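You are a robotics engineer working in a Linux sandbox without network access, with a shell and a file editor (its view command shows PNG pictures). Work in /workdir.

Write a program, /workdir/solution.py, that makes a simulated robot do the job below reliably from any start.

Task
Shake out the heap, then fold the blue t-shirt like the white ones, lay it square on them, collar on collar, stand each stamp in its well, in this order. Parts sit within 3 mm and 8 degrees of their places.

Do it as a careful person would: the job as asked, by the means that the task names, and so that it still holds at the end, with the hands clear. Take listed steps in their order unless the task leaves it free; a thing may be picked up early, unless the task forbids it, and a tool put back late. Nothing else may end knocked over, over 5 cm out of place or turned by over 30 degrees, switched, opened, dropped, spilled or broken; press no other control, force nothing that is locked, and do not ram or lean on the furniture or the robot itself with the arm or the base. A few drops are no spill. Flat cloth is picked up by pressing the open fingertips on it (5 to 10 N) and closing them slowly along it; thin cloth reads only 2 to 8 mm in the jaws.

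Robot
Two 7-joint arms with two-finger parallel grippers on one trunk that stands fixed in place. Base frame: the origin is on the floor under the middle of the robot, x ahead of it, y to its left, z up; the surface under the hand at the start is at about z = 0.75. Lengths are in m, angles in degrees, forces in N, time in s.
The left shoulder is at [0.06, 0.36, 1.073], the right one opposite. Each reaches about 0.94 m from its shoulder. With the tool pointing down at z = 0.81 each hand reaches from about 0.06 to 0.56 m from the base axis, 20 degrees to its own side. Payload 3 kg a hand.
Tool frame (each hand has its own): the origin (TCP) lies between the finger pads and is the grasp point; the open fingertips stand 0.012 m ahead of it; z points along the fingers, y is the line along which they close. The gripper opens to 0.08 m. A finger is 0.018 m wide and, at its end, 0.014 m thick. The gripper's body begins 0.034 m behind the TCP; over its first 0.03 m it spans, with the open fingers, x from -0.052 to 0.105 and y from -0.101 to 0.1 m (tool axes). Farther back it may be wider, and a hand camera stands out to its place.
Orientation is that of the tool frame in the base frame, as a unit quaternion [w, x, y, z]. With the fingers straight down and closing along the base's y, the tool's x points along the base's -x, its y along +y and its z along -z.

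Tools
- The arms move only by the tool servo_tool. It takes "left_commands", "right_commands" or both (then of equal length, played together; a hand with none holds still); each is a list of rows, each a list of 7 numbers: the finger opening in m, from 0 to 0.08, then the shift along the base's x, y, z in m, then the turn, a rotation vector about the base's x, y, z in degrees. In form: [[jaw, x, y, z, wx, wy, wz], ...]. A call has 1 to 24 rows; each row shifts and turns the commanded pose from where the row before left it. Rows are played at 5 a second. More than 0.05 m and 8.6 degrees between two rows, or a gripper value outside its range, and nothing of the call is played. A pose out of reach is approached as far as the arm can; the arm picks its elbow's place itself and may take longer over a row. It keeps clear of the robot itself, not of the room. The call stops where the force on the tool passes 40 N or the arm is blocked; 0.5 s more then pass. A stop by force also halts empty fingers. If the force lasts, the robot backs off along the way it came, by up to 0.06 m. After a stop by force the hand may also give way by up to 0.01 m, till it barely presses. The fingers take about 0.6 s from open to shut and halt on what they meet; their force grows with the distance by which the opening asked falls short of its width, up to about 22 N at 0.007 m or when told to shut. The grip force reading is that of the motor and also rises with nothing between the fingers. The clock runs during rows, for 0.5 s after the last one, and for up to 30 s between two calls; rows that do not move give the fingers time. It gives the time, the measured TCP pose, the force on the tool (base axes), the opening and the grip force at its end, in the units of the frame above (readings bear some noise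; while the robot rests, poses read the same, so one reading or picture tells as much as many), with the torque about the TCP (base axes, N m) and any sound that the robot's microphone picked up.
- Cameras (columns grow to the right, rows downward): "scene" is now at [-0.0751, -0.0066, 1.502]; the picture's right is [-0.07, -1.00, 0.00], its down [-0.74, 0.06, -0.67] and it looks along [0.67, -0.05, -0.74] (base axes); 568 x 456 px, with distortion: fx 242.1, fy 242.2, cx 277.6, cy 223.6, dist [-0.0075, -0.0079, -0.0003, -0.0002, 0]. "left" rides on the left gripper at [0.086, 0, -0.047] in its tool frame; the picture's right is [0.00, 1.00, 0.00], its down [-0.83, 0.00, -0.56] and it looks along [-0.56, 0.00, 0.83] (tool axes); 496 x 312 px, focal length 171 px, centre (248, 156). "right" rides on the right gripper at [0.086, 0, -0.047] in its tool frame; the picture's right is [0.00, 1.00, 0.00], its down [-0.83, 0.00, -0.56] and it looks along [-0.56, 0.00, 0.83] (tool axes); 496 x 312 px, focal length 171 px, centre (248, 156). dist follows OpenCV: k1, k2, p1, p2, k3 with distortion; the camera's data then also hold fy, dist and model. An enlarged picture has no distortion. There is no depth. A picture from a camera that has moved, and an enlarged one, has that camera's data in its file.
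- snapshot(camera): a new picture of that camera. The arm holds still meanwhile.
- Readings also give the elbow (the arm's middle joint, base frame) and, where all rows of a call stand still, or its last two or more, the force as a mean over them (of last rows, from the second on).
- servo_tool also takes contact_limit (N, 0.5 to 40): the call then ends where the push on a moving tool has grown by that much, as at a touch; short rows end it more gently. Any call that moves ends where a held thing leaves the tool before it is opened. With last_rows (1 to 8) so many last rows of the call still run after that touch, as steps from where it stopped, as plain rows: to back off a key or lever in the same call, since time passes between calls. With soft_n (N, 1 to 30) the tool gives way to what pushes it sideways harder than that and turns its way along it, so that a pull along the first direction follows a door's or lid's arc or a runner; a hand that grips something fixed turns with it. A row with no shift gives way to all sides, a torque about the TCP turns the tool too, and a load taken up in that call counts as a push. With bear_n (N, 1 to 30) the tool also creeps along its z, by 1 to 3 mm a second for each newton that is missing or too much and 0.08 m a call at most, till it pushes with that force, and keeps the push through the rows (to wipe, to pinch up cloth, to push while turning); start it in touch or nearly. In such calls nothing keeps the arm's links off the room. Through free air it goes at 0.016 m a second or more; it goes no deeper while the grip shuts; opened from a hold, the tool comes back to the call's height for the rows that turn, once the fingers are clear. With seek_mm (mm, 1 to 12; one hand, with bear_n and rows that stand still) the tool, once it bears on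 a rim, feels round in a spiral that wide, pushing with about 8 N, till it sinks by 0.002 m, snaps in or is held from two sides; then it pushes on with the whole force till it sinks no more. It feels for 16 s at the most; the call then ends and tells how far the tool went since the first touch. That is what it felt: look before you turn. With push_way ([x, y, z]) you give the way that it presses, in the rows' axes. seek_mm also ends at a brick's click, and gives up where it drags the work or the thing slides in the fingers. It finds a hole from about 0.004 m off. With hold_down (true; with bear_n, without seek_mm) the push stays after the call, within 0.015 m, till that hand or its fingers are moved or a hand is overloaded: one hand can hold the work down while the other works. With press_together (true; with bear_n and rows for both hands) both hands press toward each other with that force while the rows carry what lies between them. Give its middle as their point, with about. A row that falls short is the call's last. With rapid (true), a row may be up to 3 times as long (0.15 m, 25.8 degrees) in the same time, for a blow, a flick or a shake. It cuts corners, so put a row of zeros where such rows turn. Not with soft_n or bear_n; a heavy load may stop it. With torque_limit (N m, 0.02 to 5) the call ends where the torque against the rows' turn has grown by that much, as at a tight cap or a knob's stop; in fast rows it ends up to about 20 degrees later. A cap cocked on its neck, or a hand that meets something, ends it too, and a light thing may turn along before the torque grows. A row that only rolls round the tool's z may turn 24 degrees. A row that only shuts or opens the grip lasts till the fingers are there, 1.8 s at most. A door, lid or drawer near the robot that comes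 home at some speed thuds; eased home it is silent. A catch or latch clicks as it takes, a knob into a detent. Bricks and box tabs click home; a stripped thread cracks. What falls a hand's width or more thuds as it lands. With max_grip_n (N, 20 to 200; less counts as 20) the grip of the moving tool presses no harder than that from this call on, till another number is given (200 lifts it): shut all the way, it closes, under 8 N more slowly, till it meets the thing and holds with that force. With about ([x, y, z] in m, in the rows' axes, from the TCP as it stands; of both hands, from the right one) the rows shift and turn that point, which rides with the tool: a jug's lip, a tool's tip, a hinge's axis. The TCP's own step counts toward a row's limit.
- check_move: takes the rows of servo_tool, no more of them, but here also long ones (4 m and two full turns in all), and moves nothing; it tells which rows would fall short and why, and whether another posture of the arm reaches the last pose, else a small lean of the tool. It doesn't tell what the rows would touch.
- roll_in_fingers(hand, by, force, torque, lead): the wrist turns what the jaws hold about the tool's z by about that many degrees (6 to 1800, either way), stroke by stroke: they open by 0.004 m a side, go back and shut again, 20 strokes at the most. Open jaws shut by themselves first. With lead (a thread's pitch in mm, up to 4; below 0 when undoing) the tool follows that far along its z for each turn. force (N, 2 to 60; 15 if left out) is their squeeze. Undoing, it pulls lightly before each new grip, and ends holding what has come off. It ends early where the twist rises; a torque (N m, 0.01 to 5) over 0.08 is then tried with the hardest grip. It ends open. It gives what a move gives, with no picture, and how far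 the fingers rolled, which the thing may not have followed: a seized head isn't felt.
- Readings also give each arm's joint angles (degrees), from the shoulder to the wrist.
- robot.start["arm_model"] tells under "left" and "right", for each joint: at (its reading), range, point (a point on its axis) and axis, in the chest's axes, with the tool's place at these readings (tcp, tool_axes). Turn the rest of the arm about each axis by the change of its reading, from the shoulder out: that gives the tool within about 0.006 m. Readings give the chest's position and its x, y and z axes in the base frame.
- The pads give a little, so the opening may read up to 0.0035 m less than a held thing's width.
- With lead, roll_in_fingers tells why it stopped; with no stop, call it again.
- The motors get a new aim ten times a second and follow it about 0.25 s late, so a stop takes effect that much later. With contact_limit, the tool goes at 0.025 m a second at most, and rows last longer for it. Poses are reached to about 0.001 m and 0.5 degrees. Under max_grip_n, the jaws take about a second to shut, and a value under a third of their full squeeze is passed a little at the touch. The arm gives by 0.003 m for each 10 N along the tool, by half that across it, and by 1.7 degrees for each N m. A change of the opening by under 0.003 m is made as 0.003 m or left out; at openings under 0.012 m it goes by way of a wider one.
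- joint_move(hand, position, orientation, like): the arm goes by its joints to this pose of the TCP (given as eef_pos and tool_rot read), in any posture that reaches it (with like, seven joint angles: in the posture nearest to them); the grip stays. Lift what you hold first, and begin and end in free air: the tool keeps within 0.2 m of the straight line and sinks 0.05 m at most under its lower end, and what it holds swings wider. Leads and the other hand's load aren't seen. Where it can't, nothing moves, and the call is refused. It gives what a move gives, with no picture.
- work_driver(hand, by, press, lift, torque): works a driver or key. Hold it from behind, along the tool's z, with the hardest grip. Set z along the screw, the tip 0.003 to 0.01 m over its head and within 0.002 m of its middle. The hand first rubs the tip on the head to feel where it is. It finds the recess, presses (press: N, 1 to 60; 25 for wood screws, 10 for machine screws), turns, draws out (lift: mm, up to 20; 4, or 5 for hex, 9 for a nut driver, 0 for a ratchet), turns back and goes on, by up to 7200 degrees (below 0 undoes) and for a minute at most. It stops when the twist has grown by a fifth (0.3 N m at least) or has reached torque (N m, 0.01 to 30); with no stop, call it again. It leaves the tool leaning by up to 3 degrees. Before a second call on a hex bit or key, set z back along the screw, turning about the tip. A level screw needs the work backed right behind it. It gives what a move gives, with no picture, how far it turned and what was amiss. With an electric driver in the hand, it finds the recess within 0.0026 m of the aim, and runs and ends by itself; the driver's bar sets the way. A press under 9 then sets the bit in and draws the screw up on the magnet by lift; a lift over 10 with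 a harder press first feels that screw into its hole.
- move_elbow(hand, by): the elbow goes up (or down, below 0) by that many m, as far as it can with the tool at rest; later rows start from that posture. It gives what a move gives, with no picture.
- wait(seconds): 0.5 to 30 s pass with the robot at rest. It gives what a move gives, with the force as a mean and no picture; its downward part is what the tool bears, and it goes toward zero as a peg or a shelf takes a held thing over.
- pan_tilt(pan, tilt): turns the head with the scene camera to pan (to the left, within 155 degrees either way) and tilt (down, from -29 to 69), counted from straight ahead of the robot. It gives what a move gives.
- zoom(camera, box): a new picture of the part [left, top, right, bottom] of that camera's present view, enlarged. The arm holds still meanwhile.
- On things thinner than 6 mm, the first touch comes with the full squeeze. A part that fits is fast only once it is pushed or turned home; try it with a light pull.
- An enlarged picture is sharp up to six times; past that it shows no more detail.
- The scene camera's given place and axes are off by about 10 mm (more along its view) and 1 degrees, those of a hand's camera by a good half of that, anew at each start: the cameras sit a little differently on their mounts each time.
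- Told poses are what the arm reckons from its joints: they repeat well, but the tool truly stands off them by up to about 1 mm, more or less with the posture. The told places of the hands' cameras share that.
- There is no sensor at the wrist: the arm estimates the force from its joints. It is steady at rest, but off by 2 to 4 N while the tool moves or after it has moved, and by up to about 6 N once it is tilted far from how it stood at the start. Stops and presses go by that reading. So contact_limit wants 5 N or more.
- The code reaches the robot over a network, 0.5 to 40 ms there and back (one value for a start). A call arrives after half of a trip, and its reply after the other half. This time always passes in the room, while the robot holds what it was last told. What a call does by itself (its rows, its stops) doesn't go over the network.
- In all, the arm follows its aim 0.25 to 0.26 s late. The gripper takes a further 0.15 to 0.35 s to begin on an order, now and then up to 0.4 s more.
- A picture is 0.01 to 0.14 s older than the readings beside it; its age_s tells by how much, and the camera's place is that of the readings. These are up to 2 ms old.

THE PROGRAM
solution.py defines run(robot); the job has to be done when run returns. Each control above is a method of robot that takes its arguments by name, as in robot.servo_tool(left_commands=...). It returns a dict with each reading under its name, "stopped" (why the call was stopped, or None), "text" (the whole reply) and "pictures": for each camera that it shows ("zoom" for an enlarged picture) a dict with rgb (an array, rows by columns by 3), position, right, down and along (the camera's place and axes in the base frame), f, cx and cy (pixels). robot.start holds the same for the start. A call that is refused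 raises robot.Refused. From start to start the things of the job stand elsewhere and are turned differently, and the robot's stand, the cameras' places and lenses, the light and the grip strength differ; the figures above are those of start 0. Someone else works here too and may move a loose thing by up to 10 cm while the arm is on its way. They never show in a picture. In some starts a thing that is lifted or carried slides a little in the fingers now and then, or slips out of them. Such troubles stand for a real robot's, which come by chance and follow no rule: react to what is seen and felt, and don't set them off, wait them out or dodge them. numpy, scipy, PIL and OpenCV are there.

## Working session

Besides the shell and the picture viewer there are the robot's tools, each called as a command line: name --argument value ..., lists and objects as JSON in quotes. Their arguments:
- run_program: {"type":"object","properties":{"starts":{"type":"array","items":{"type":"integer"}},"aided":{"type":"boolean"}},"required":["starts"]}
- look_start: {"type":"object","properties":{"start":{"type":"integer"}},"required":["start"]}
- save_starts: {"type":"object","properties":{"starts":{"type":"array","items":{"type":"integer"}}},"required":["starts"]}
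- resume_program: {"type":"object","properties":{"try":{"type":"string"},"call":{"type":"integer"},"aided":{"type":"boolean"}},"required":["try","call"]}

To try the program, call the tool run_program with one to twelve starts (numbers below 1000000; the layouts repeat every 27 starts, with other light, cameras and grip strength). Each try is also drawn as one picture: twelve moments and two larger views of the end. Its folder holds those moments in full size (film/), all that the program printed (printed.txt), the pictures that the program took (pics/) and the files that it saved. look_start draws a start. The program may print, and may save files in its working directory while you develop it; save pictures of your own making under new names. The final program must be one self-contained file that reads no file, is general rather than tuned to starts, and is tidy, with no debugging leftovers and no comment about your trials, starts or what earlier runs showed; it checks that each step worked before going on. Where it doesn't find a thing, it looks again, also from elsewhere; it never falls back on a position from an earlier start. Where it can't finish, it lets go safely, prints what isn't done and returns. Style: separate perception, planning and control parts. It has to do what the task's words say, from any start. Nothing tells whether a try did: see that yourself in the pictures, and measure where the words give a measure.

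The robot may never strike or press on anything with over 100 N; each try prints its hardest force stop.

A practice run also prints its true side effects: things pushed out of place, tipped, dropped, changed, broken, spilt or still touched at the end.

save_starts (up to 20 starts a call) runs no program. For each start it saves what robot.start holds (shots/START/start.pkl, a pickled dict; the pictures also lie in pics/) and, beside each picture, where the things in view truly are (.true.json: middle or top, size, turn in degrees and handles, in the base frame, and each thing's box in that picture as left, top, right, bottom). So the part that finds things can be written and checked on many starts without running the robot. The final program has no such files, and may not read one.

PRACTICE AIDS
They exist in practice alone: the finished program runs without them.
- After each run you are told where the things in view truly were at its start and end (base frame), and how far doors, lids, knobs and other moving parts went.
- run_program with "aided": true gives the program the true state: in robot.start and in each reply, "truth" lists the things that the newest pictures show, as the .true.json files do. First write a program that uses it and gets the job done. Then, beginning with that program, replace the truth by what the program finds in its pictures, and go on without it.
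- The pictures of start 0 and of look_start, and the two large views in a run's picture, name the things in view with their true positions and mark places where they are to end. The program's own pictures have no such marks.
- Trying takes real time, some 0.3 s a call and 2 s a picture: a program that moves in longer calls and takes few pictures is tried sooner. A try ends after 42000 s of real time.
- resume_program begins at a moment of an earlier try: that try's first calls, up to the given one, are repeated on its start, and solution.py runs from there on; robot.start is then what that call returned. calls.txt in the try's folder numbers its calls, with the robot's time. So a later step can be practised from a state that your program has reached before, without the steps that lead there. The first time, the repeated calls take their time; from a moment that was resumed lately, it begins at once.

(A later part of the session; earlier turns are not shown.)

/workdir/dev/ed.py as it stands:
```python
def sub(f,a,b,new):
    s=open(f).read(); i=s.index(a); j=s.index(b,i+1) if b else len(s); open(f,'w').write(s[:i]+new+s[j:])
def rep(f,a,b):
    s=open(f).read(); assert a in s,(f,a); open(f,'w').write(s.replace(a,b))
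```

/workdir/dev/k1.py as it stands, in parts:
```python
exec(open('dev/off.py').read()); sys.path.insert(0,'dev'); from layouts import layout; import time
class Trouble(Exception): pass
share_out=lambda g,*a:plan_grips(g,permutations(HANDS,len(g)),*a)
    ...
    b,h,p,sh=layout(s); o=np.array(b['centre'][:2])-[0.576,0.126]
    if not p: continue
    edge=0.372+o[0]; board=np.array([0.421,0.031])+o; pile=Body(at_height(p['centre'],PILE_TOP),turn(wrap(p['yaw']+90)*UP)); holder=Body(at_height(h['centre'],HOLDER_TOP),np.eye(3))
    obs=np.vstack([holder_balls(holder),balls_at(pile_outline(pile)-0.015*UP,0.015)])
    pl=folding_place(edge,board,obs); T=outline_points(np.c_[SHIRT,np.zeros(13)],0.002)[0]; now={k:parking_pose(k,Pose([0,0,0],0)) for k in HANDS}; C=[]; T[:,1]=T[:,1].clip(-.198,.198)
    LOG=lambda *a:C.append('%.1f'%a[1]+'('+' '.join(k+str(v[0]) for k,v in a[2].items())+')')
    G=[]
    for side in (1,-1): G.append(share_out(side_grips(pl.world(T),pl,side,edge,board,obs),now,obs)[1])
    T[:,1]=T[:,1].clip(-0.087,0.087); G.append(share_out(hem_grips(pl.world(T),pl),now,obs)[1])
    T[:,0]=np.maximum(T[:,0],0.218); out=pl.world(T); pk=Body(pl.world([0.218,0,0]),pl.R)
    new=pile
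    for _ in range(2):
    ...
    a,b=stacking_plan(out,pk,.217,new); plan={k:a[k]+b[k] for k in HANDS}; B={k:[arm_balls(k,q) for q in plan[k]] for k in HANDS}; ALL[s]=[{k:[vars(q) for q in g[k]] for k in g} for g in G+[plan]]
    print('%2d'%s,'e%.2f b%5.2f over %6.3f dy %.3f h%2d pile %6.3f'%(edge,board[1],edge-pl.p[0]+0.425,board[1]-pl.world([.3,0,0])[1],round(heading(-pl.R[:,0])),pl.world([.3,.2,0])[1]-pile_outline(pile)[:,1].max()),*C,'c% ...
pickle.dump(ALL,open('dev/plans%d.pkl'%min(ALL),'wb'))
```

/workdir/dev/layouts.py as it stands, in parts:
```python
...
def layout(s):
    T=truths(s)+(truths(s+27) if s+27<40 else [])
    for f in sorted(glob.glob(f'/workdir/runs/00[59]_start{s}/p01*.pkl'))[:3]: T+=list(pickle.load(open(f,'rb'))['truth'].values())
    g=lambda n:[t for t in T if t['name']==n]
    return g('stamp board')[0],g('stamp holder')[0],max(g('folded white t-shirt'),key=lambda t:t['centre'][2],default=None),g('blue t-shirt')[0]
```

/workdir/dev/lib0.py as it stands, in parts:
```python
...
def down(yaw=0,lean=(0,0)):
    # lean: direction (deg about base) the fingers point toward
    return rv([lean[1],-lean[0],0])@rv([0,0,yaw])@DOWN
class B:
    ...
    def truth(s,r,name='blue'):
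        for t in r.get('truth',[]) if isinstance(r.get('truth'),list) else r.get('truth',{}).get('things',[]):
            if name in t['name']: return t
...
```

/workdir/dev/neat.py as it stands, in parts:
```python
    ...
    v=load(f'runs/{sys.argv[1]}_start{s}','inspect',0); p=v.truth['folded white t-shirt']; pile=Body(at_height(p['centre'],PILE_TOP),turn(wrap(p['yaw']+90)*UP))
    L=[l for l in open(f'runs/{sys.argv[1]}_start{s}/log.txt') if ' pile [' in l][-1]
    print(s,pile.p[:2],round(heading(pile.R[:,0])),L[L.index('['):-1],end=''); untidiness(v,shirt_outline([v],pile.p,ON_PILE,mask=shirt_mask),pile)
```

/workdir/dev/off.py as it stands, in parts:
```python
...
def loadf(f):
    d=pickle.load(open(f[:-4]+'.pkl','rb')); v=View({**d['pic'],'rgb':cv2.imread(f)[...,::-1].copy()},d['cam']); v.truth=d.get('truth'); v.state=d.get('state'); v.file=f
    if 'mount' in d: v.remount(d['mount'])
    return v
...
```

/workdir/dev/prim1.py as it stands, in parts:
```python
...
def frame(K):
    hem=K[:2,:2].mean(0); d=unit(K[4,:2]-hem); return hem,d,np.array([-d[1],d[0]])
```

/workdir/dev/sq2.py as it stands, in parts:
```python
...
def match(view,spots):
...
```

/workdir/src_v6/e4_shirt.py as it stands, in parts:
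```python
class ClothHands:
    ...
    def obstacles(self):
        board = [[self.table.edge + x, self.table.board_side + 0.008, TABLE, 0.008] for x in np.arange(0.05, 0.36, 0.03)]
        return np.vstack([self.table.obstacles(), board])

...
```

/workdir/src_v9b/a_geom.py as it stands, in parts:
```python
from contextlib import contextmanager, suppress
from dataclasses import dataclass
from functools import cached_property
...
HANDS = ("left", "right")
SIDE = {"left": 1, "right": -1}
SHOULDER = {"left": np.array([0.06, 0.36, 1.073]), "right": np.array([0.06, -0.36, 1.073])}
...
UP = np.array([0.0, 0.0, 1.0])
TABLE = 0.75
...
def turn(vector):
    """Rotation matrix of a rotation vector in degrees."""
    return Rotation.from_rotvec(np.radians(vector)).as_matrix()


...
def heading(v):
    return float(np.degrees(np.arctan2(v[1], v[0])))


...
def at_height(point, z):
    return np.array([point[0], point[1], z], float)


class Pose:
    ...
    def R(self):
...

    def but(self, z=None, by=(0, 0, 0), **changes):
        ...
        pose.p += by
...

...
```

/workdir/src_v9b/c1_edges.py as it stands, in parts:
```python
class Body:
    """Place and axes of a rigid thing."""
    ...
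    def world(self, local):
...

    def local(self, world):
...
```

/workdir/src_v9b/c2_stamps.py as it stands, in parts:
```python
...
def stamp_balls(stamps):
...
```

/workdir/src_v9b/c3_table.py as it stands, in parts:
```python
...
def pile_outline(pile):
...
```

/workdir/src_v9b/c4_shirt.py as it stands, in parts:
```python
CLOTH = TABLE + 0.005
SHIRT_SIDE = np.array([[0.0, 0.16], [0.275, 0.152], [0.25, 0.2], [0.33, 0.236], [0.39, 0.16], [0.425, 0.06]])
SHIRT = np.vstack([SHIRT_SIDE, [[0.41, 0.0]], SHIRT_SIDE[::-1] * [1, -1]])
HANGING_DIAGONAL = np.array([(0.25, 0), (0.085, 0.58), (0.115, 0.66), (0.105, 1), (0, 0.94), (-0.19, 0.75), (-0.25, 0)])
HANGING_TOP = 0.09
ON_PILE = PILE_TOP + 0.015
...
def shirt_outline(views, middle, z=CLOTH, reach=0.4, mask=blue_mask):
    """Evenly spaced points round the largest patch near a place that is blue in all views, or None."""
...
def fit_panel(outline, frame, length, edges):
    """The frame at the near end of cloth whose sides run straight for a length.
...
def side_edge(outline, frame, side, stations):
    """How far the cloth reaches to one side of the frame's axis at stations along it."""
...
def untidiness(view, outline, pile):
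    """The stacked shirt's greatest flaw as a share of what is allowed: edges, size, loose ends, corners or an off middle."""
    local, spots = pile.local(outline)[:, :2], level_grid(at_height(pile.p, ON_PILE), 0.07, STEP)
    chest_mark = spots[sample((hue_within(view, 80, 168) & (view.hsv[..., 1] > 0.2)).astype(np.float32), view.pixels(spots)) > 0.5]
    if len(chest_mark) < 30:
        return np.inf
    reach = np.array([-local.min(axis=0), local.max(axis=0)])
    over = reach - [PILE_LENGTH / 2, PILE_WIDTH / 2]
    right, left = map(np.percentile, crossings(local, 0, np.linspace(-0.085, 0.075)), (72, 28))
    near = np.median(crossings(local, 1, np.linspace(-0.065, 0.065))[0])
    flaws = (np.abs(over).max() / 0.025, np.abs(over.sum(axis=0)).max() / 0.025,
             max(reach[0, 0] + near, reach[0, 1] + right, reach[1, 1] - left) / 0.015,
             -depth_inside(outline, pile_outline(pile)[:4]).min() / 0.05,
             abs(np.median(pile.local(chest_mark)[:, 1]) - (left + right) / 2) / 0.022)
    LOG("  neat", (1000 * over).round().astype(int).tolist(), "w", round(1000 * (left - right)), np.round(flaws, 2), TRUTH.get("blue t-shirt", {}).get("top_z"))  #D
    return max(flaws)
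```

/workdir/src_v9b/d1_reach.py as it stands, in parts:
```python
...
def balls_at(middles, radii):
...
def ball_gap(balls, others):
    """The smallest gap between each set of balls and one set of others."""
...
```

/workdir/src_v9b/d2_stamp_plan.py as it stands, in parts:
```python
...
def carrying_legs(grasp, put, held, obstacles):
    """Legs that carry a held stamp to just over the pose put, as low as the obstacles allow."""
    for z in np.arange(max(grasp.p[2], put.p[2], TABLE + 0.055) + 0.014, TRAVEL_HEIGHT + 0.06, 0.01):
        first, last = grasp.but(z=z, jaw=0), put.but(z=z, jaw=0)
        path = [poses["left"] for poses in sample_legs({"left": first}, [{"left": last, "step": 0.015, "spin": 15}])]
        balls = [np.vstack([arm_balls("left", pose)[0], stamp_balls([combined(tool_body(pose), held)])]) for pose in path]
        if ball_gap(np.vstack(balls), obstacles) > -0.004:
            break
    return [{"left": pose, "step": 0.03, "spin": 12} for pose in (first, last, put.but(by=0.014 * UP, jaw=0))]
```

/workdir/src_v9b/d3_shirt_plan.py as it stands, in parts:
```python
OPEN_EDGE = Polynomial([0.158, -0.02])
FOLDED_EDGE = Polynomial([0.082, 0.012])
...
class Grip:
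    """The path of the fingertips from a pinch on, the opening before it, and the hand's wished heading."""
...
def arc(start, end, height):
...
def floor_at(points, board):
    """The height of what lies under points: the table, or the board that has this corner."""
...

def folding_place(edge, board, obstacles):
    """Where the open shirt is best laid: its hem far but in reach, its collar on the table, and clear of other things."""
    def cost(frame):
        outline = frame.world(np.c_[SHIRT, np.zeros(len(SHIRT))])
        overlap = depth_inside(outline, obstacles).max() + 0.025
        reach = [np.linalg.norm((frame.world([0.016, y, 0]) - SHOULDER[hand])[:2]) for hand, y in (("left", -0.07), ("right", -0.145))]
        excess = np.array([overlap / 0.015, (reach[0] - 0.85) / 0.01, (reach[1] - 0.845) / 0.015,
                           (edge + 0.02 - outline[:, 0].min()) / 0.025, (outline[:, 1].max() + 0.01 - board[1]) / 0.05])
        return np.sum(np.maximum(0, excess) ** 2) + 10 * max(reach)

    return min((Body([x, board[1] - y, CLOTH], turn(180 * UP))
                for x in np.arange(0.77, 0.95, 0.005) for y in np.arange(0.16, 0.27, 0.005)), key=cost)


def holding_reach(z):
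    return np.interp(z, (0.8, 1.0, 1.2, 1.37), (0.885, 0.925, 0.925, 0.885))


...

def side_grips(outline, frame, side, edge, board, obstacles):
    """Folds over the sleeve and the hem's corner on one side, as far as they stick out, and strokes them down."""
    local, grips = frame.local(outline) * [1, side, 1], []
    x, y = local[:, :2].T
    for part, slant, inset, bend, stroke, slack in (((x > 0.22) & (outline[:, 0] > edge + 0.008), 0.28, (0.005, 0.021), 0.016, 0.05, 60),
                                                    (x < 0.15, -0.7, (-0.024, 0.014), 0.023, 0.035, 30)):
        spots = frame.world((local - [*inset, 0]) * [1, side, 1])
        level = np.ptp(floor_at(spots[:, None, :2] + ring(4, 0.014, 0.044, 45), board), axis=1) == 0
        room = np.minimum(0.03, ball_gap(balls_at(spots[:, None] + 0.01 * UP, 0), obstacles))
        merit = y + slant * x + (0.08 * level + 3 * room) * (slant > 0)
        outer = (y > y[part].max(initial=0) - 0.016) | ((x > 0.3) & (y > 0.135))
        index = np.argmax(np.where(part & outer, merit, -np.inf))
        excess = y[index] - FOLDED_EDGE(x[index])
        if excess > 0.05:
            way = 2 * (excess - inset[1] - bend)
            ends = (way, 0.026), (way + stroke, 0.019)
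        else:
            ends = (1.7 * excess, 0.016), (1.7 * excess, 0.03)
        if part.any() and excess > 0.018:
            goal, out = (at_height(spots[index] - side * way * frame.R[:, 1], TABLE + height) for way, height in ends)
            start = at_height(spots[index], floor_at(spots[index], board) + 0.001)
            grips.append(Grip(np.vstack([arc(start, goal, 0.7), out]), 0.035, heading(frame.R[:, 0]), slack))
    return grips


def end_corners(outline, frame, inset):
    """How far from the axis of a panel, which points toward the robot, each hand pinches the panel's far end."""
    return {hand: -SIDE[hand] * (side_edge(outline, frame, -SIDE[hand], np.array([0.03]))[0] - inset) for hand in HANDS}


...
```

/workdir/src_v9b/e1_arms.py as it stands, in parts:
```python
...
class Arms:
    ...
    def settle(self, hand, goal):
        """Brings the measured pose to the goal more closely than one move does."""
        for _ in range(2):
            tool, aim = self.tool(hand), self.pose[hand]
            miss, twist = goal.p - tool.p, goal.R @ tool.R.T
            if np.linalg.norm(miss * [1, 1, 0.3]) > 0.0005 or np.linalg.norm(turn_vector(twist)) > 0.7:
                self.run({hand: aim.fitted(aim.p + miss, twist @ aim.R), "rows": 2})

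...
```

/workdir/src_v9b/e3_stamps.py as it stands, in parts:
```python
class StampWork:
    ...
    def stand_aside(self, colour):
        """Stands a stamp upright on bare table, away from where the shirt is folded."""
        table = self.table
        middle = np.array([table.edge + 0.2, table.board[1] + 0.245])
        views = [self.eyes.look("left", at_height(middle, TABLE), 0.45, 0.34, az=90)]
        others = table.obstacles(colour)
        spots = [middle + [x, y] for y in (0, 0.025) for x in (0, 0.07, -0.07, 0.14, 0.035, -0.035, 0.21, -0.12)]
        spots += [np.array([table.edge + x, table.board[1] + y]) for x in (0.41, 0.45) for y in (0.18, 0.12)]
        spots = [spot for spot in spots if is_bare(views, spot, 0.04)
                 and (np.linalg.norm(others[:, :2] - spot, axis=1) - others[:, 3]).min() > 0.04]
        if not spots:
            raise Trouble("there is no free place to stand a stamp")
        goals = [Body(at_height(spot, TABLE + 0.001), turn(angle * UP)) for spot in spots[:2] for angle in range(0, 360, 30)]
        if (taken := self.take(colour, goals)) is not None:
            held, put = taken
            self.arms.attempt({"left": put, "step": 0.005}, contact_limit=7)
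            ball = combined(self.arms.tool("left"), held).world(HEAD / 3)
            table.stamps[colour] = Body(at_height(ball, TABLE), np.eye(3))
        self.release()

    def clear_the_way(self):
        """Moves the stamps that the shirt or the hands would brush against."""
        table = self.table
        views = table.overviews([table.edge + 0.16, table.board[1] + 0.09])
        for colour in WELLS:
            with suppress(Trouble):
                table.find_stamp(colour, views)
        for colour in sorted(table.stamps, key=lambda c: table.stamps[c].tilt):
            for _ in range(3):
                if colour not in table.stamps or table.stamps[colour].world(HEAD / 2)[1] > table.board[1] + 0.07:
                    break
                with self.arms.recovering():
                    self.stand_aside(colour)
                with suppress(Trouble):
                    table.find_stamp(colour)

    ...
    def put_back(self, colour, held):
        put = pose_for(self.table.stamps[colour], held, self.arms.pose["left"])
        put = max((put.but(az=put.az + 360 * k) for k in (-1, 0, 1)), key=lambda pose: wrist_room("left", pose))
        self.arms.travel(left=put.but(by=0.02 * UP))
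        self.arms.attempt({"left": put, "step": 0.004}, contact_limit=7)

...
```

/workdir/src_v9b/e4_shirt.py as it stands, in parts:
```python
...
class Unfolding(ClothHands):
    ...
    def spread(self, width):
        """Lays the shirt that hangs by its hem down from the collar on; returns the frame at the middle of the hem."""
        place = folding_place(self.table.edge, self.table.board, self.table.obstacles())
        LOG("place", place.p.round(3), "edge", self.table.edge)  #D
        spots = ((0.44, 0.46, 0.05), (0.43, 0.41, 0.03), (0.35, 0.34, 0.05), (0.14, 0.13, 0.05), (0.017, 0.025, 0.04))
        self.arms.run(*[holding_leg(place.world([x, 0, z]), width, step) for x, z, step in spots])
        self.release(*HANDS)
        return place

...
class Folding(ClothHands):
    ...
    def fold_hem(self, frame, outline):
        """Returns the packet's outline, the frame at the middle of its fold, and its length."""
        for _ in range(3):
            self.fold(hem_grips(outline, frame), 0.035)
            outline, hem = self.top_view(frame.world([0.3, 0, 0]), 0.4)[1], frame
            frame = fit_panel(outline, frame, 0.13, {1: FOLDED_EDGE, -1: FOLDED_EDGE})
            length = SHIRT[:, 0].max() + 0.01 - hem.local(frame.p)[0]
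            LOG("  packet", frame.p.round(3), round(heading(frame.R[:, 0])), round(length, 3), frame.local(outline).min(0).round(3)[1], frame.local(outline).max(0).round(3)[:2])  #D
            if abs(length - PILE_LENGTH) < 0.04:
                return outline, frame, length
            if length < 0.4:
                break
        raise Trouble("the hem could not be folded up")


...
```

```bash
cd /workdir; python - <<'E'
exec(open('dev/ed.py').read())
f='src/d2_stamp_plan.py'
rep(f,'TABLE + 0.055) + 0.014, TRAVEL','TABLE + 0.055) + 0.024, TRAVEL')
rep(f,'put.but(by=0.014 * UP, jaw=0)','put.but(by=0.024 * UP, jaw=0)')
rep(f,'"""Legs that carry a held stamp to just over the pose put, as low as the obstacles allow."""','"""Legs that carry a held stamp over the pose put, as low as the obstacles and a slide in the fingers allow."""')
f='src/e3_stamps.py'
rep(f,'put.but(by=0.02 * UP)','put.but(by=0.024 * UP)')
rep(f,'table.board[1] + 0.07:','table.board[1] + 0.15:')
rep(f,'{"left": put, "step": 0.005}, contact_limit=7','{"left": put, "step": 0.0045}, contact_limit=7')
f='src/e1_arms.py'
rep(f,'twist @ aim.R), "rows": 2})','twist @ aim.R), "rows": 2, "step": 0.008})')
f='src/d3_shirt_plan.py'
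sub(f,'def folding_place','def holding_reach','''def footing(points, board):
    """How far pinches at these points are from having one finger on the board and the other beside it."""
    x, y = (points[:, :2] - board).T
    return np.max([np.minimum(x - 0.01, y - 0.025), -x - 0.025, -y - 0.04], axis=0)


def folding_place(edge, board):
    """Where the open shirt is laid: one sleeve well on the board, the hem in reach and, as far as can be, the collar on the table."""
    def cost(frame):
        reach = max(np.linalg.norm((frame.world([0.016, -0.06 * SIDE[hand], 0]) - SHOULDER[hand])[:2]) for hand in HANDS)
        excess = np.array([(reach - 0.855) / 0.01, (edge + 0.01 - frame.world([SHIRT_LENGTH, 0, 0])[0]) / 0.025])
        return np.sum(np.maximum(0, excess) ** 2) + 10 * reach

    return min((Body([x, board[1] - 0.155, CLOTH], turn(178 * UP)) for x in np.arange(0.77, 0.95, 0.005)), key=cost)


''')
sub(f,'def side_grips','def end_corners','''def sleeve_spot(rim, frame, side, board, obstacles):
    """Where a sleeve with this rim is pinched: far out, toward the shoulder, and with both fingers on one level."""
    insets = np.repeat((0.021, 0.015, 0.009), len(rim))
    spots = np.tile(rim, (3, 1)) - np.outer(side * insets, frame.R[:, 1]) - 0.005 * frame.R[:, 0]
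    room = np.minimum(0.03, ball_gap(balls_at(spots[:, None] + 0.01 * UP, 0), obstacles))
    merit = frame.local(spots) @ [0.28, side, 0] + 1.5 * insets + 3 * room + 4 * np.clip(footing(spots, board), -0.01, 0)
    return spots[np.argmax(merit)]


def hem_spot(rim, frame, side):
    """Where a corner of the hem with this rim is pinched."""
    x, y, _ = frame.local(rim).T * [[1], [side], [1]]
    return rim[np.argmax(np.where(y > y.max() - 0.016, y - 0.7 * x, -np.inf))] + frame.R @ [0.024, -0.014 * side, 0]


def side_grips(outline, frame, side, edge, board, obstacles):
    """Folds over the sleeve and the hem's corner on one side, as far as they stick out, and strokes them down."""
    def excess(points):
        x, y, _ = frame.local(points).T
        return side * y - FOLDED_EDGE(x)

    def grip(spot, gain, bend, stroke):
        way, nudge = gain * excess(spot) - bend, 1.7 * excess(spot) + 0.03
        ends = ((way, 0.026), (way + stroke, 0.019)) if excess(spot) > 0.033 else ((nudge, 0.016), (nudge, 0.03))
        goal, out = (at_height(spot - side * way * frame.R[:, 1], TABLE + height) for way, height in ends)
        return Grip(np.vstack([arc(at_height(spot, floor_at(spot, board) + 0.001), goal, 0.7), out]), 0.035, heading(frame.R[:, 0]))

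    loose = outline[(excess(outline) > 0.018) & (outline[:, 0] > edge + 0.008)]
    stations, grips = frame.local(loose)[:, 0], []
    if len(rim := loose[stations > 0.22]):
        grips.append(replace(grip(sleeve_spot(rim, frame, side, board, obstacles), 1.64, 0, 0.05), slack=60))
    if len(rim := loose[stations < 0.15]):
        grips.append(replace(grip(hem_spot(rim, frame, side), 2, 0.046, 0.035), slack=20))
    return grips


''')
rep('src/a_geom.py','import dataclass','import dataclass, replace')
rep('src/c4_shirt.py','''SHIRT_SIDE = np.array([[0.0, 0.16], [0.275, 0.152], [0.25, 0.2], [0.33, 0.236], [0.39, 0.16], [0.425, 0.06]])
SHIRT = np.vstack([SHIRT_SIDE, [[0.41, 0.0]], SHIRT_SIDE[::-1] * [1, -1]])
''','SHIRT_LENGTH = 0.425\n')
f='src/e4_shirt.py'
rep(f,'SHIRT[:, 0].max() + 0.01','SHIRT_LENGTH + 0.01')
rep(f,'folding_place(self.table.edge, self.table.board, self.table.obstacles())','folding_place(self.table.edge, self.table.board)')
open('dev/off.py','a').write('''
SHIRT_SIDE = np.array([[0.0, 0.16], [0.275, 0.152], [0.25, 0.2], [0.33, 0.236], [0.39, 0.16], [0.425, 0.06]])
SHIRT = np.vstack([SHIRT_SIDE, [[0.41, 0.0]], SHIRT_SIDE[::-1] * [1, -1]])
''')
f='dev/k1.py'
rep(f,'folding_place(edge,board,obs)','folding_place(edge,board)')
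rep(f,"k+str(v[0]) for","k+str(v[0])+'/'+str(v[1][0])+'r'*bool(v[2]) for")
rep(f,"    for side in (1,-1): G.append(share_out(side_grips(pl.world(T),pl,side,edge,board,obs),now,obs)[1])\n","""    for side in (1,-1):
        G.append(share_out(side_grips(pl.world(T),pl,side,edge,board,obs),now,obs)[1]); pl=Body(pl.world([0,.012*side,0]),turn(-2.5*side*UP)@pl.R)
    C.append('%d,%d'%tuple(1000*(list(G[-1].values())[0][0].p[:2]-board)))
""")
rep(f,"    if not p: continue\n","    if not p: p=layout(2)[2]\n")
rep(f,"balls_at(pile_outline(pile)-0.015*UP,0.015)])","balls_at(pile_outline(pile)-0.015*UP,0.015),stamp_balls([Body(at_height(board+[x,.152],.759),np.eye(3)) for x in (.02,.08)])])")
rep(f," dy %.3f h%2d pile %6.3f'%(edge,board[1],edge-pl.p[0]+0.425,board[1]-pl.world([.3,0,0])[1],round(heading(-pl.R[:,0])),pl.world([.3,.2,0])[1]-pile_outline(pile)[:,1].max())","'%(edge,board[1],edge-pl.p[0]+0.425)")
E
grep -n "SHIRT\b" src/*.py dev/mock2.py | cut -c1-100; nproc; (python dev/k1.py 0 1 2 3 4 & python dev/k1.py 5 6 9 13 14 & python dev/k1.py 15 16 17 20 21 25 26 & wait) 2>&1 | sort -n
```

```text
dev/mock2.py:25:            F={f.function:f.frame.f_locals for f in inspect.stack(0)}; T=np.c_[SHIRT
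2
 0 e0.37 b 0.03 over -0.009 1.0(l-17/28 r-2/0) 1.4(l-20/22 r-4/16) 44,37 2.4(l-47/28 r-92/-8) c0.0 spare 0.014 gap 0.042 rs 0.40
 1 e0.32 b-0.02 over -0.024 0.8(l-2/28 r-2/0) 0.5(l-4/16 r-4/0) 59,37 3.0(l-47/28 r-92/-8) c0.0 spare 0.018 gap 0.046 rs 0.45
 2 e0.42 b 0.03 over  0.021 1.6(l-47/28 r-2/8) 3.1(l10/28 r10/22r) 14,37 3.7(l-32/28 r-77/-8) c0.0 spare 0.017 gap 0.039 rs 0.41
 3 e0.37 b-0.02 over  0.006 0.9(l-2/28 r-2/0) 0.7(l-20/16 r-4/8) 29,37 2.7(l-47/28 r-92/-8) c0.0 spare 0.014 gap 0.043 rs 0.44
 4 e0.37 b 0.18 over -0.009 0.8(l-17/22 r-2/0) 1.8(r40/28 l-4/0) 44,37 2.5(l88/-8 r43/28) c0.0 spare 0.015 gap 0.045 rs 0.40
 5 e0.42 b 0.13 over -0.009 1.7(l-32/28 r-2/8) 4.3(r26/34 l-4/16r) 44,37 8.7(l-47/28 r-107/-15r) c0.0 spare 0.017 gap 0.036 rs 0.36
 6 e0.42 b 0.08 over  0.001 1.7(l-47/28 r-2/0) 6.0(r26/34r l-20/16r) 34,37 4.7(l-32/28 r-92/-15) c0.0 spare 0.018 gap 0.037 rs 0.42
 9 e0.42 b-0.02 over  0.046 1.0(l-2/28 r-2/0) 0.9(l-20/22 r-4/8) 10,35 4.3(l-47/34 r-92/-8) c0.4 spare 0.009 gap 0.041 rs 0.38
13 e0.37 b 0.08 over -0.009 0.9(l-17/28 r-2/0) 1.9(r26/28 l-4/8) 44,37 2.6(l-47/28 r-92/-8) c0.0 spare 0.020 gap 0.044 rs 0.39
14 e0.47 b 0.03 over  0.066 2.2(l-47/28 r-2/0) 4.6(l-20/22 r-4/22r) -30,37 4.4(l-32/34 r-77/-8) c0.4 spare 0.007 gap 0.038 rs 0.34
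15 e0.32 b 0.13 over -0.024 0.5(l-2/22 r-2/0) 0.9(r10/28 l-4/0) 59,37 2.8(l-32/28 r-77/-8) c0.0 spare 0.017 gap 0.051 rs 0.40
16 e0.47 b 0.18 over  0.021 4.7(l-2/34 r13/16r) 6.0(r26/40r l-4/16r) 14,37 16.1(l298/46 r43/34) c0.0 spare 0.018 gap 0.033 rs 0.37
17 e0.32 b 0.03 over -0.024 0.7(l-17/22 r-2/0) 0.5(l-4/16 r-4/8) 59,37 2.6(l-47/28 r-92/-8) c0.0 spare 0.023 gap 0.048 rs 0.42
20 e0.47 b 0.13 over  0.026 2.4(l-32/28 r-2/8) 9.3(r40/40r l-20/22r) 10,37 14.0(l-32/34 r-287/40) c0.0 spare 0.018 gap 0.034 rs 0.37
21 e0.27 b 0.03 over -0.074 0.7(l-17/22 r-2/0) 0.5(l-4/16 r-4/8) 109,37 2.6(l-47/28 r-92/-8) c0.1 spare 0.011 gap 0.048 rs 0.42
25 e0.27 b-0.02 over -0.074 0.8(l-2/28 r-2/0) 0.5(l-4/16 r-4/0) 109,37 3.0(l-47/28 r-92/-8) c0.0 spare 0.020 gap 0.046 rs 0.43
26 e0.37 b 0.08 over -0.009 0.9(l-17/28 r-2/0) 1.9(r26/28 l-4/8) 44,37 2.6(l-47/28 r-92/-8) c0.0 spare 0.019 gap 0.044 rs 0.39
```

```bash
cd /workdir; python - <<'E'
exec(open('dev/ed.py').read())
f='src/d3_shirt_plan.py'
sub(f,'def folding_place','def holding_reach','''def folding_place(edge, board, pile):
    """Where the open shirt is laid: a sleeve either well on the board or clear of it, the other clear of the pile,
    the hem in reach and, as far as can be, the collar on the table."""
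    def cost(frame):
        left, right = (np.linalg.norm((frame.world([0.016, -0.06 * SIDE[hand], 0]) - SHOULDER[hand])[:2]) for hand in HANDS)
        overhang = edge - frame.world([SHIRT_LENGTH, 0, 0])[0]
        excess = np.array([(left - 0.85) / 0.01, (right - 0.8) / 0.01, (overhang + 0.01) / 0.025,
                           (pile_outline(pile)[:, 1].max() + 0.24 - frame.p[1]) / 0.01])
        return np.sum(np.maximum(0, excess) ** 2) + 10 * max(left - 0.05, right)

    return min((Body([x, board[1] - y, CLOTH], turn(angle * UP))
                for x in np.arange(0.77, 0.95, 0.005) for y, angle in ((0.155, 178), (0.24, 182))), key=cost)


''')
rep('src/e4_shirt.py','folding_place(self.table.edge, self.table.board)','folding_place(self.table.edge, self.table.board, self.table.pile)')
f='dev/k1.py'
rep(f,'folding_place(edge,board)','folding_place(edge,board,pile)')
rep(f,"over %6.3f'%(edge,board[1],edge-pl.p[0]+0.425)","over %6.3f dy %.2f'%(edge,board[1],edge-pl.p[0]+0.425,board[1]-pl.p[1])")
rep(f,"'rs %.2f'%max(x[1] for x in B['right'])","np.argmin([ball_gap(x[0],y[0]) for x,y in zip(*B.values())])")
rep('dev/mock2.py','T=np.c_[SHIRT','SS=np.array([[0.0, 0.16], [0.275, 0.152], [0.25, 0.2], [0.33, 0.236], [0.39, 0.16], [0.425, 0.06]]); SHIRT=np.vstack([SS,[[0.41,0.0]],SS[::-1]*[1,-1]]); T=np.c_[SHIRT')
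E
(python dev/k1.py 0 2 4 5 6 9 & python dev/k1.py 10 13 14 15 16 20 & wait) 2>&1 | sort -n
```

```text
 0 e0.37 b 0.03 over -0.009 dy 0.16 1.0(l-17/28 r-2/0) 1.4(l-20/22 r-4/16) 44,37 2.4(l-47/28 r-92/-8) c0.0 spare 0.014 gap 0.042 0
 2 e0.42 b 0.03 over  0.026 dy 0.16 1.5(l-32/28 r-2/8) 2.8(l-34/16 r-4/22r) 10,37 2.8(l-32/28 r-77/-8) c0.0 spare 0.017 gap 0.040 0
 4 e0.37 b 0.18 over -0.009 dy 0.24 1.5(l-28/28 r2/8) 1.1(r14/28 l0/0) 31,-71 2.4(l-43/28 r-88/-8) c0.0 spare 0.015 gap 0.045 0
 5 e0.42 b 0.13 over  0.011 dy 0.16 1.3(l-17/28 r-2/8) 2.8(r40/28 l-4/8) 24,37 4.4(l-47/28 r-107/-15) c0.0 spare 0.017 gap 0.039 0
 6 e0.42 b 0.08 over  0.006 dy 0.16 1.5(l-47/28 r-2/0) 5.0(r10/34r l-4/16r) 29,37 2.8(l-47/28 r-92/-15) c0.0 spare 0.018 gap 0.038 0
 9 e0.42 b-0.02 over  0.051 dy 0.16 0.9(l-2/28 r-2/0) 0.9(l-20/22 r-4/8) 10,35 3.7(l-32/28 r-77/-8) c0.3 spare 0.009 gap 0.042 0
10 e0.42 b 0.13 over  0.011 dy 0.16 1.3(l-17/28 r-2/8) 2.8(r40/28 l-4/8) 24,37 4.4(l-47/28 r-107/-15) c0.1 spare 0.014 gap 0.039 0
13 e0.37 b 0.08 over -0.009 dy 0.16 0.9(l-17/28 r-2/0) 1.9(r26/28 l-4/8) 44,37 2.6(l-47/28 r-92/-8) c0.0 spare 0.020 gap 0.044 0
14 e0.47 b 0.03 over  0.071 dy 0.16 2.0(l-47/28 r-2/0) 5.1(r-4/34 l-20/16r) -35,37 3.7(l-32/28 r-77/-8) c0.4 spare 0.007 gap 0.039 0
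15 e0.32 b 0.13 over -0.024 dy 0.16 0.5(l-2/22 r-2/0) 0.9(r10/28 l-4/0) 59,37 2.8(l-32/28 r-77/-8) c0.0 spare 0.017 gap 0.051 0
16 e0.47 b 0.18 over  0.051 dy 0.24 2.7(l-43/28 r2/8) 3.8(r14/28r l0/16r) -28,-71 4.5(l-43/28 r-103/-15) c0.0 spare 0.018 gap 0.038 0
20 e0.47 b 0.13 over  0.056 dy 0.16 1.3(l-32/28 r-2/0) 2.8(r40/28 l-4/8) -24,33 4.4(l-47/28 r-107/-15) c0.0 spare 0.018 gap 0.038 0
```

```bash
cd /workdir
cat > dev/dep.py <<'E'
import sys
exec(open('dev/off.py').read())
for run in sys.argv[1:]:
  for r in sorted(glob.glob(f'runs/{run}_start*')):
    txt=open(r+'/log.txt').read().split('packet')[0].split('TROUBLE the blue')[0]; fs=sorted(glob.glob(r+'/p*_lay_open.png')+glob.glob(r+'/p*_fold_sides.png')); out=[]; k=0
    for blk in txt.split('  side ')[1:]:
        m=re.match(r'(\S+) *\[(.*?)\] (\S+) \[.*\] (\d)',blk); side=int(m[1]); F=Body(np.array(m[2].split(),float),turn(float(m[3])*UP))
        if m[4]=='0': continue
        k+=1
        if m[4]=='1' or k>=len(fs): continue
        g=lambda w:[eval(l[l.index('{'):]) for l in blk.split('\n') if w in l][0]
        pl,P,W=g('plan'),g('press'),g('pinched'); h,h2=list(pl)
        if min(W.values())<.001: continue
        v0,v=loadf(fs[k-1]),loadf(fs[k]); n0=F.local(np.array(v0.truth['blue t-shirt']['neck'])); p=F.local(np.array(P[h][0]))
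        o0=shirt_outline([v0],F.world([.2,0,0]),.755); ext=(side*F.local(o0)[:,1]).max()
        o=shirt_outline([v],F.world([.2,0,0]),.76); G=fit_panel(o,F,.21,{-side:OPEN_EDGE if side>0 else FOLDED_EDGE}); n=G.local(np.array(v.truth['blue t-shirt']['neck']))
        e=side_edge(o,G,side,np.array([.03,.2,.35])); e2=side_edge(o,G,-side,np.array([.03,.2,.35]))
        out.append('%s az%3d w%.1f/%.1f ext%3d at %3d,%3d n%3d -> %3d'%(h,pl[h][0],W[h]*1e3,W[h2]*1e3,ext*1e3,p[0]*1e3,side*p[1]*1e3,side*n0[1]*1e3,(e[2]-side*n[1])*1e3)+(' hem %3d'%(e[0]*1e3) if side>0 else '/%d W %d %d %d'%((e2[2]+side*n[1])*1e3,*(1e3*(e+e2)))))
    print(r[5:8],'%2s'%r[14:],' | '.join(out))
E
python dev/dep.py 021 023
```

```text
021  0 l az-30 w5.9/3.2 ext200 at 316,176 n -4 ->  76 hem  84 | l az-19 w2.1/5.3 ext194 at 352,149 n-10 ->  96/82 W 168 183 178
021 10 l az-47 w3.1/3.1 ext203 at 314,180 n  1 ->  68 hem  72 | l az 10 w3.7/2.6 ext201 at 316,178 n-14 ->  86/72 W 142 159 158
021 14 l az-16 w2.7/3.4 ext240 at 327,216 n  2 ->  78 hem  85 | l az-49 w7.0/3.8 ext214 at 356,194 n -9 ->  64/80 W 155 159 145
021 15 l az-31 w5.0/3.2 ext209 at 290,187 n -4 ->  74 hem  83 | r az 11 w5.7/4.0 ext189 at 304,142 n -6 ->  89/73 W 163 159 163
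021 16 l az -1 w2.9/3.2 ext244 at 320,219 n  3 ->  76 hem  72 | l az -2 w5.5/2.7 ext200 at 320,176 n -6 ->  66/82 W 158 161 149
021  2 l az-31 w3.6/3.4 ext202 at 309,180 n  3 ->  68 hem  77 | l az-48 w1.7/3.1 ext193 at 295,131 n -7 -> 122/76 W 148 176 199
021 20 l az -1 w2.7/3.0 ext243 at 322,220 n  2 ->  75 hem  76 | l az 12 w6.5/3.2 ext196 at 328,174 n -8 ->  69/81 W 147 158 150
021 21 l az-45 w3.2/3.1 ext207 at 314,184 n -2 ->  70 hem  75 | l az -3 w3.6/3.6 ext202 at 286,182 n -9 ->  85/74 W 161 163 160
021 24 l az -1 w5.3/2.6 ext199 at 347,173 n  9 ->  63 hem  77 | l az -5 w2.6/4.3 ext193 at 322,127 n-26 -> 131/62 W 164 174 193
021 25 l az-31 w3.2/3.2 ext193 at 335,167 n -5 ->  78 hem  75 | l az-19 w2.9/3.5 ext191 at 344,162 n -5 ->  71/84 W 158 166 156
021  5 l az-47 w3.5/2.6 ext213 at 305,168 n  2 ->  79 hem  90 | l az  9 w4.1/3.5 ext203 at 296,180 n-15 ->  81/82 W 159 162 163
021  9 l az-31 w2.9/3.2 ext213 at 312,189 n  6 ->  70 hem  77 | l az-18 w3.8/3.5 ext195 at 311,170 n -8 ->  85/73 W 158 160 158
023  1 l az-15 w4.8/3.6 ext179 at 340,156 n -4 ->  74 hem  74 | l az -3 w2.0/3.2 ext194 at 371,150 n -7 ->  92/79 W 173 178 172
023 11 l az-29 w3.5/3.1 ext201 at 325,176 n -3 ->  73 hem  81 | l az -3 w3.5/3.5 ext219 at 342,200 n-12 ->  99/76 W 159 176 176
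023 13 l az-47 w4.6/3.1 ext195 at 340,170 n  6 ->  70 hem  91 | l az-35 w6.1/2.9 ext201 at 338,179 n-16 ->  76/72 W 155 151 149
023 14 l az-47 w3.2/3.4 ext239 at 330,219 n  4 ->  69 hem  84 | l az -5 w3.5/3.6 ext224 at 331,203 n-13 ->  90/72 W 171 172 163
023 16 l az-46 w3.4/3.5 ext222 at 336,198 n  2 ->  67 hem  72 | l az 10 w3.6/3.6 ext181 at 351,158 n-16 ->  86/69 W 148 163 156
023 18 l az-32 w3.4/3.0 ext242 at 321,219 n  7 ->  59 hem  78 | l az -5 w2.3/3.0 ext204 at 374,151 n-18 -> 112/61 W 169 171 173
023 26 l az-30 w3.5/3.0 ext201 at 315,178 n  0 ->  77 hem  81 | r az  1 w2.3/3.7 ext211 at 368,144 n  3 ->  97/83 W 171 178 181
023  3 l az -3 w3.8/3.4 ext202 at 330,175 n  3 ->  63 hem  79 | l az -2 w2.6/4.6 ext172 at 357,121 n-15 -> 112/67 W 134 168 179
023  4 l az-32 w3.7/3.1 ext199 at 350,169 n  2 ->  77 hem  81 | l az 11 w3.4/2.8 ext213 at 290,195 n -8 ->  70/82 W 142 151 152
023  6 l az-45 w4.7/4.3 ext188 at 344,168 n  5 ->  61 hem  74 | l az -3 w3.5/3.5 ext194 at 369,157 n-19 -> 103/70 W 158 180 174
023  8 l az-44 w3.2/3.2 ext198 at 326,175 n  1 ->  72 hem  78 | l az-14 w3.2/3.8 ext188 at 368,132 n -2 -> 112/76 W 167 171 189
023  9 l az-58 w3.2/3.2 ext223 at 309,200 n -2 ->  68 hem  85 | l az-17 w3.5/3.8 ext199 at 363,178 n-15 ->  88/70 W 163 170 159
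```

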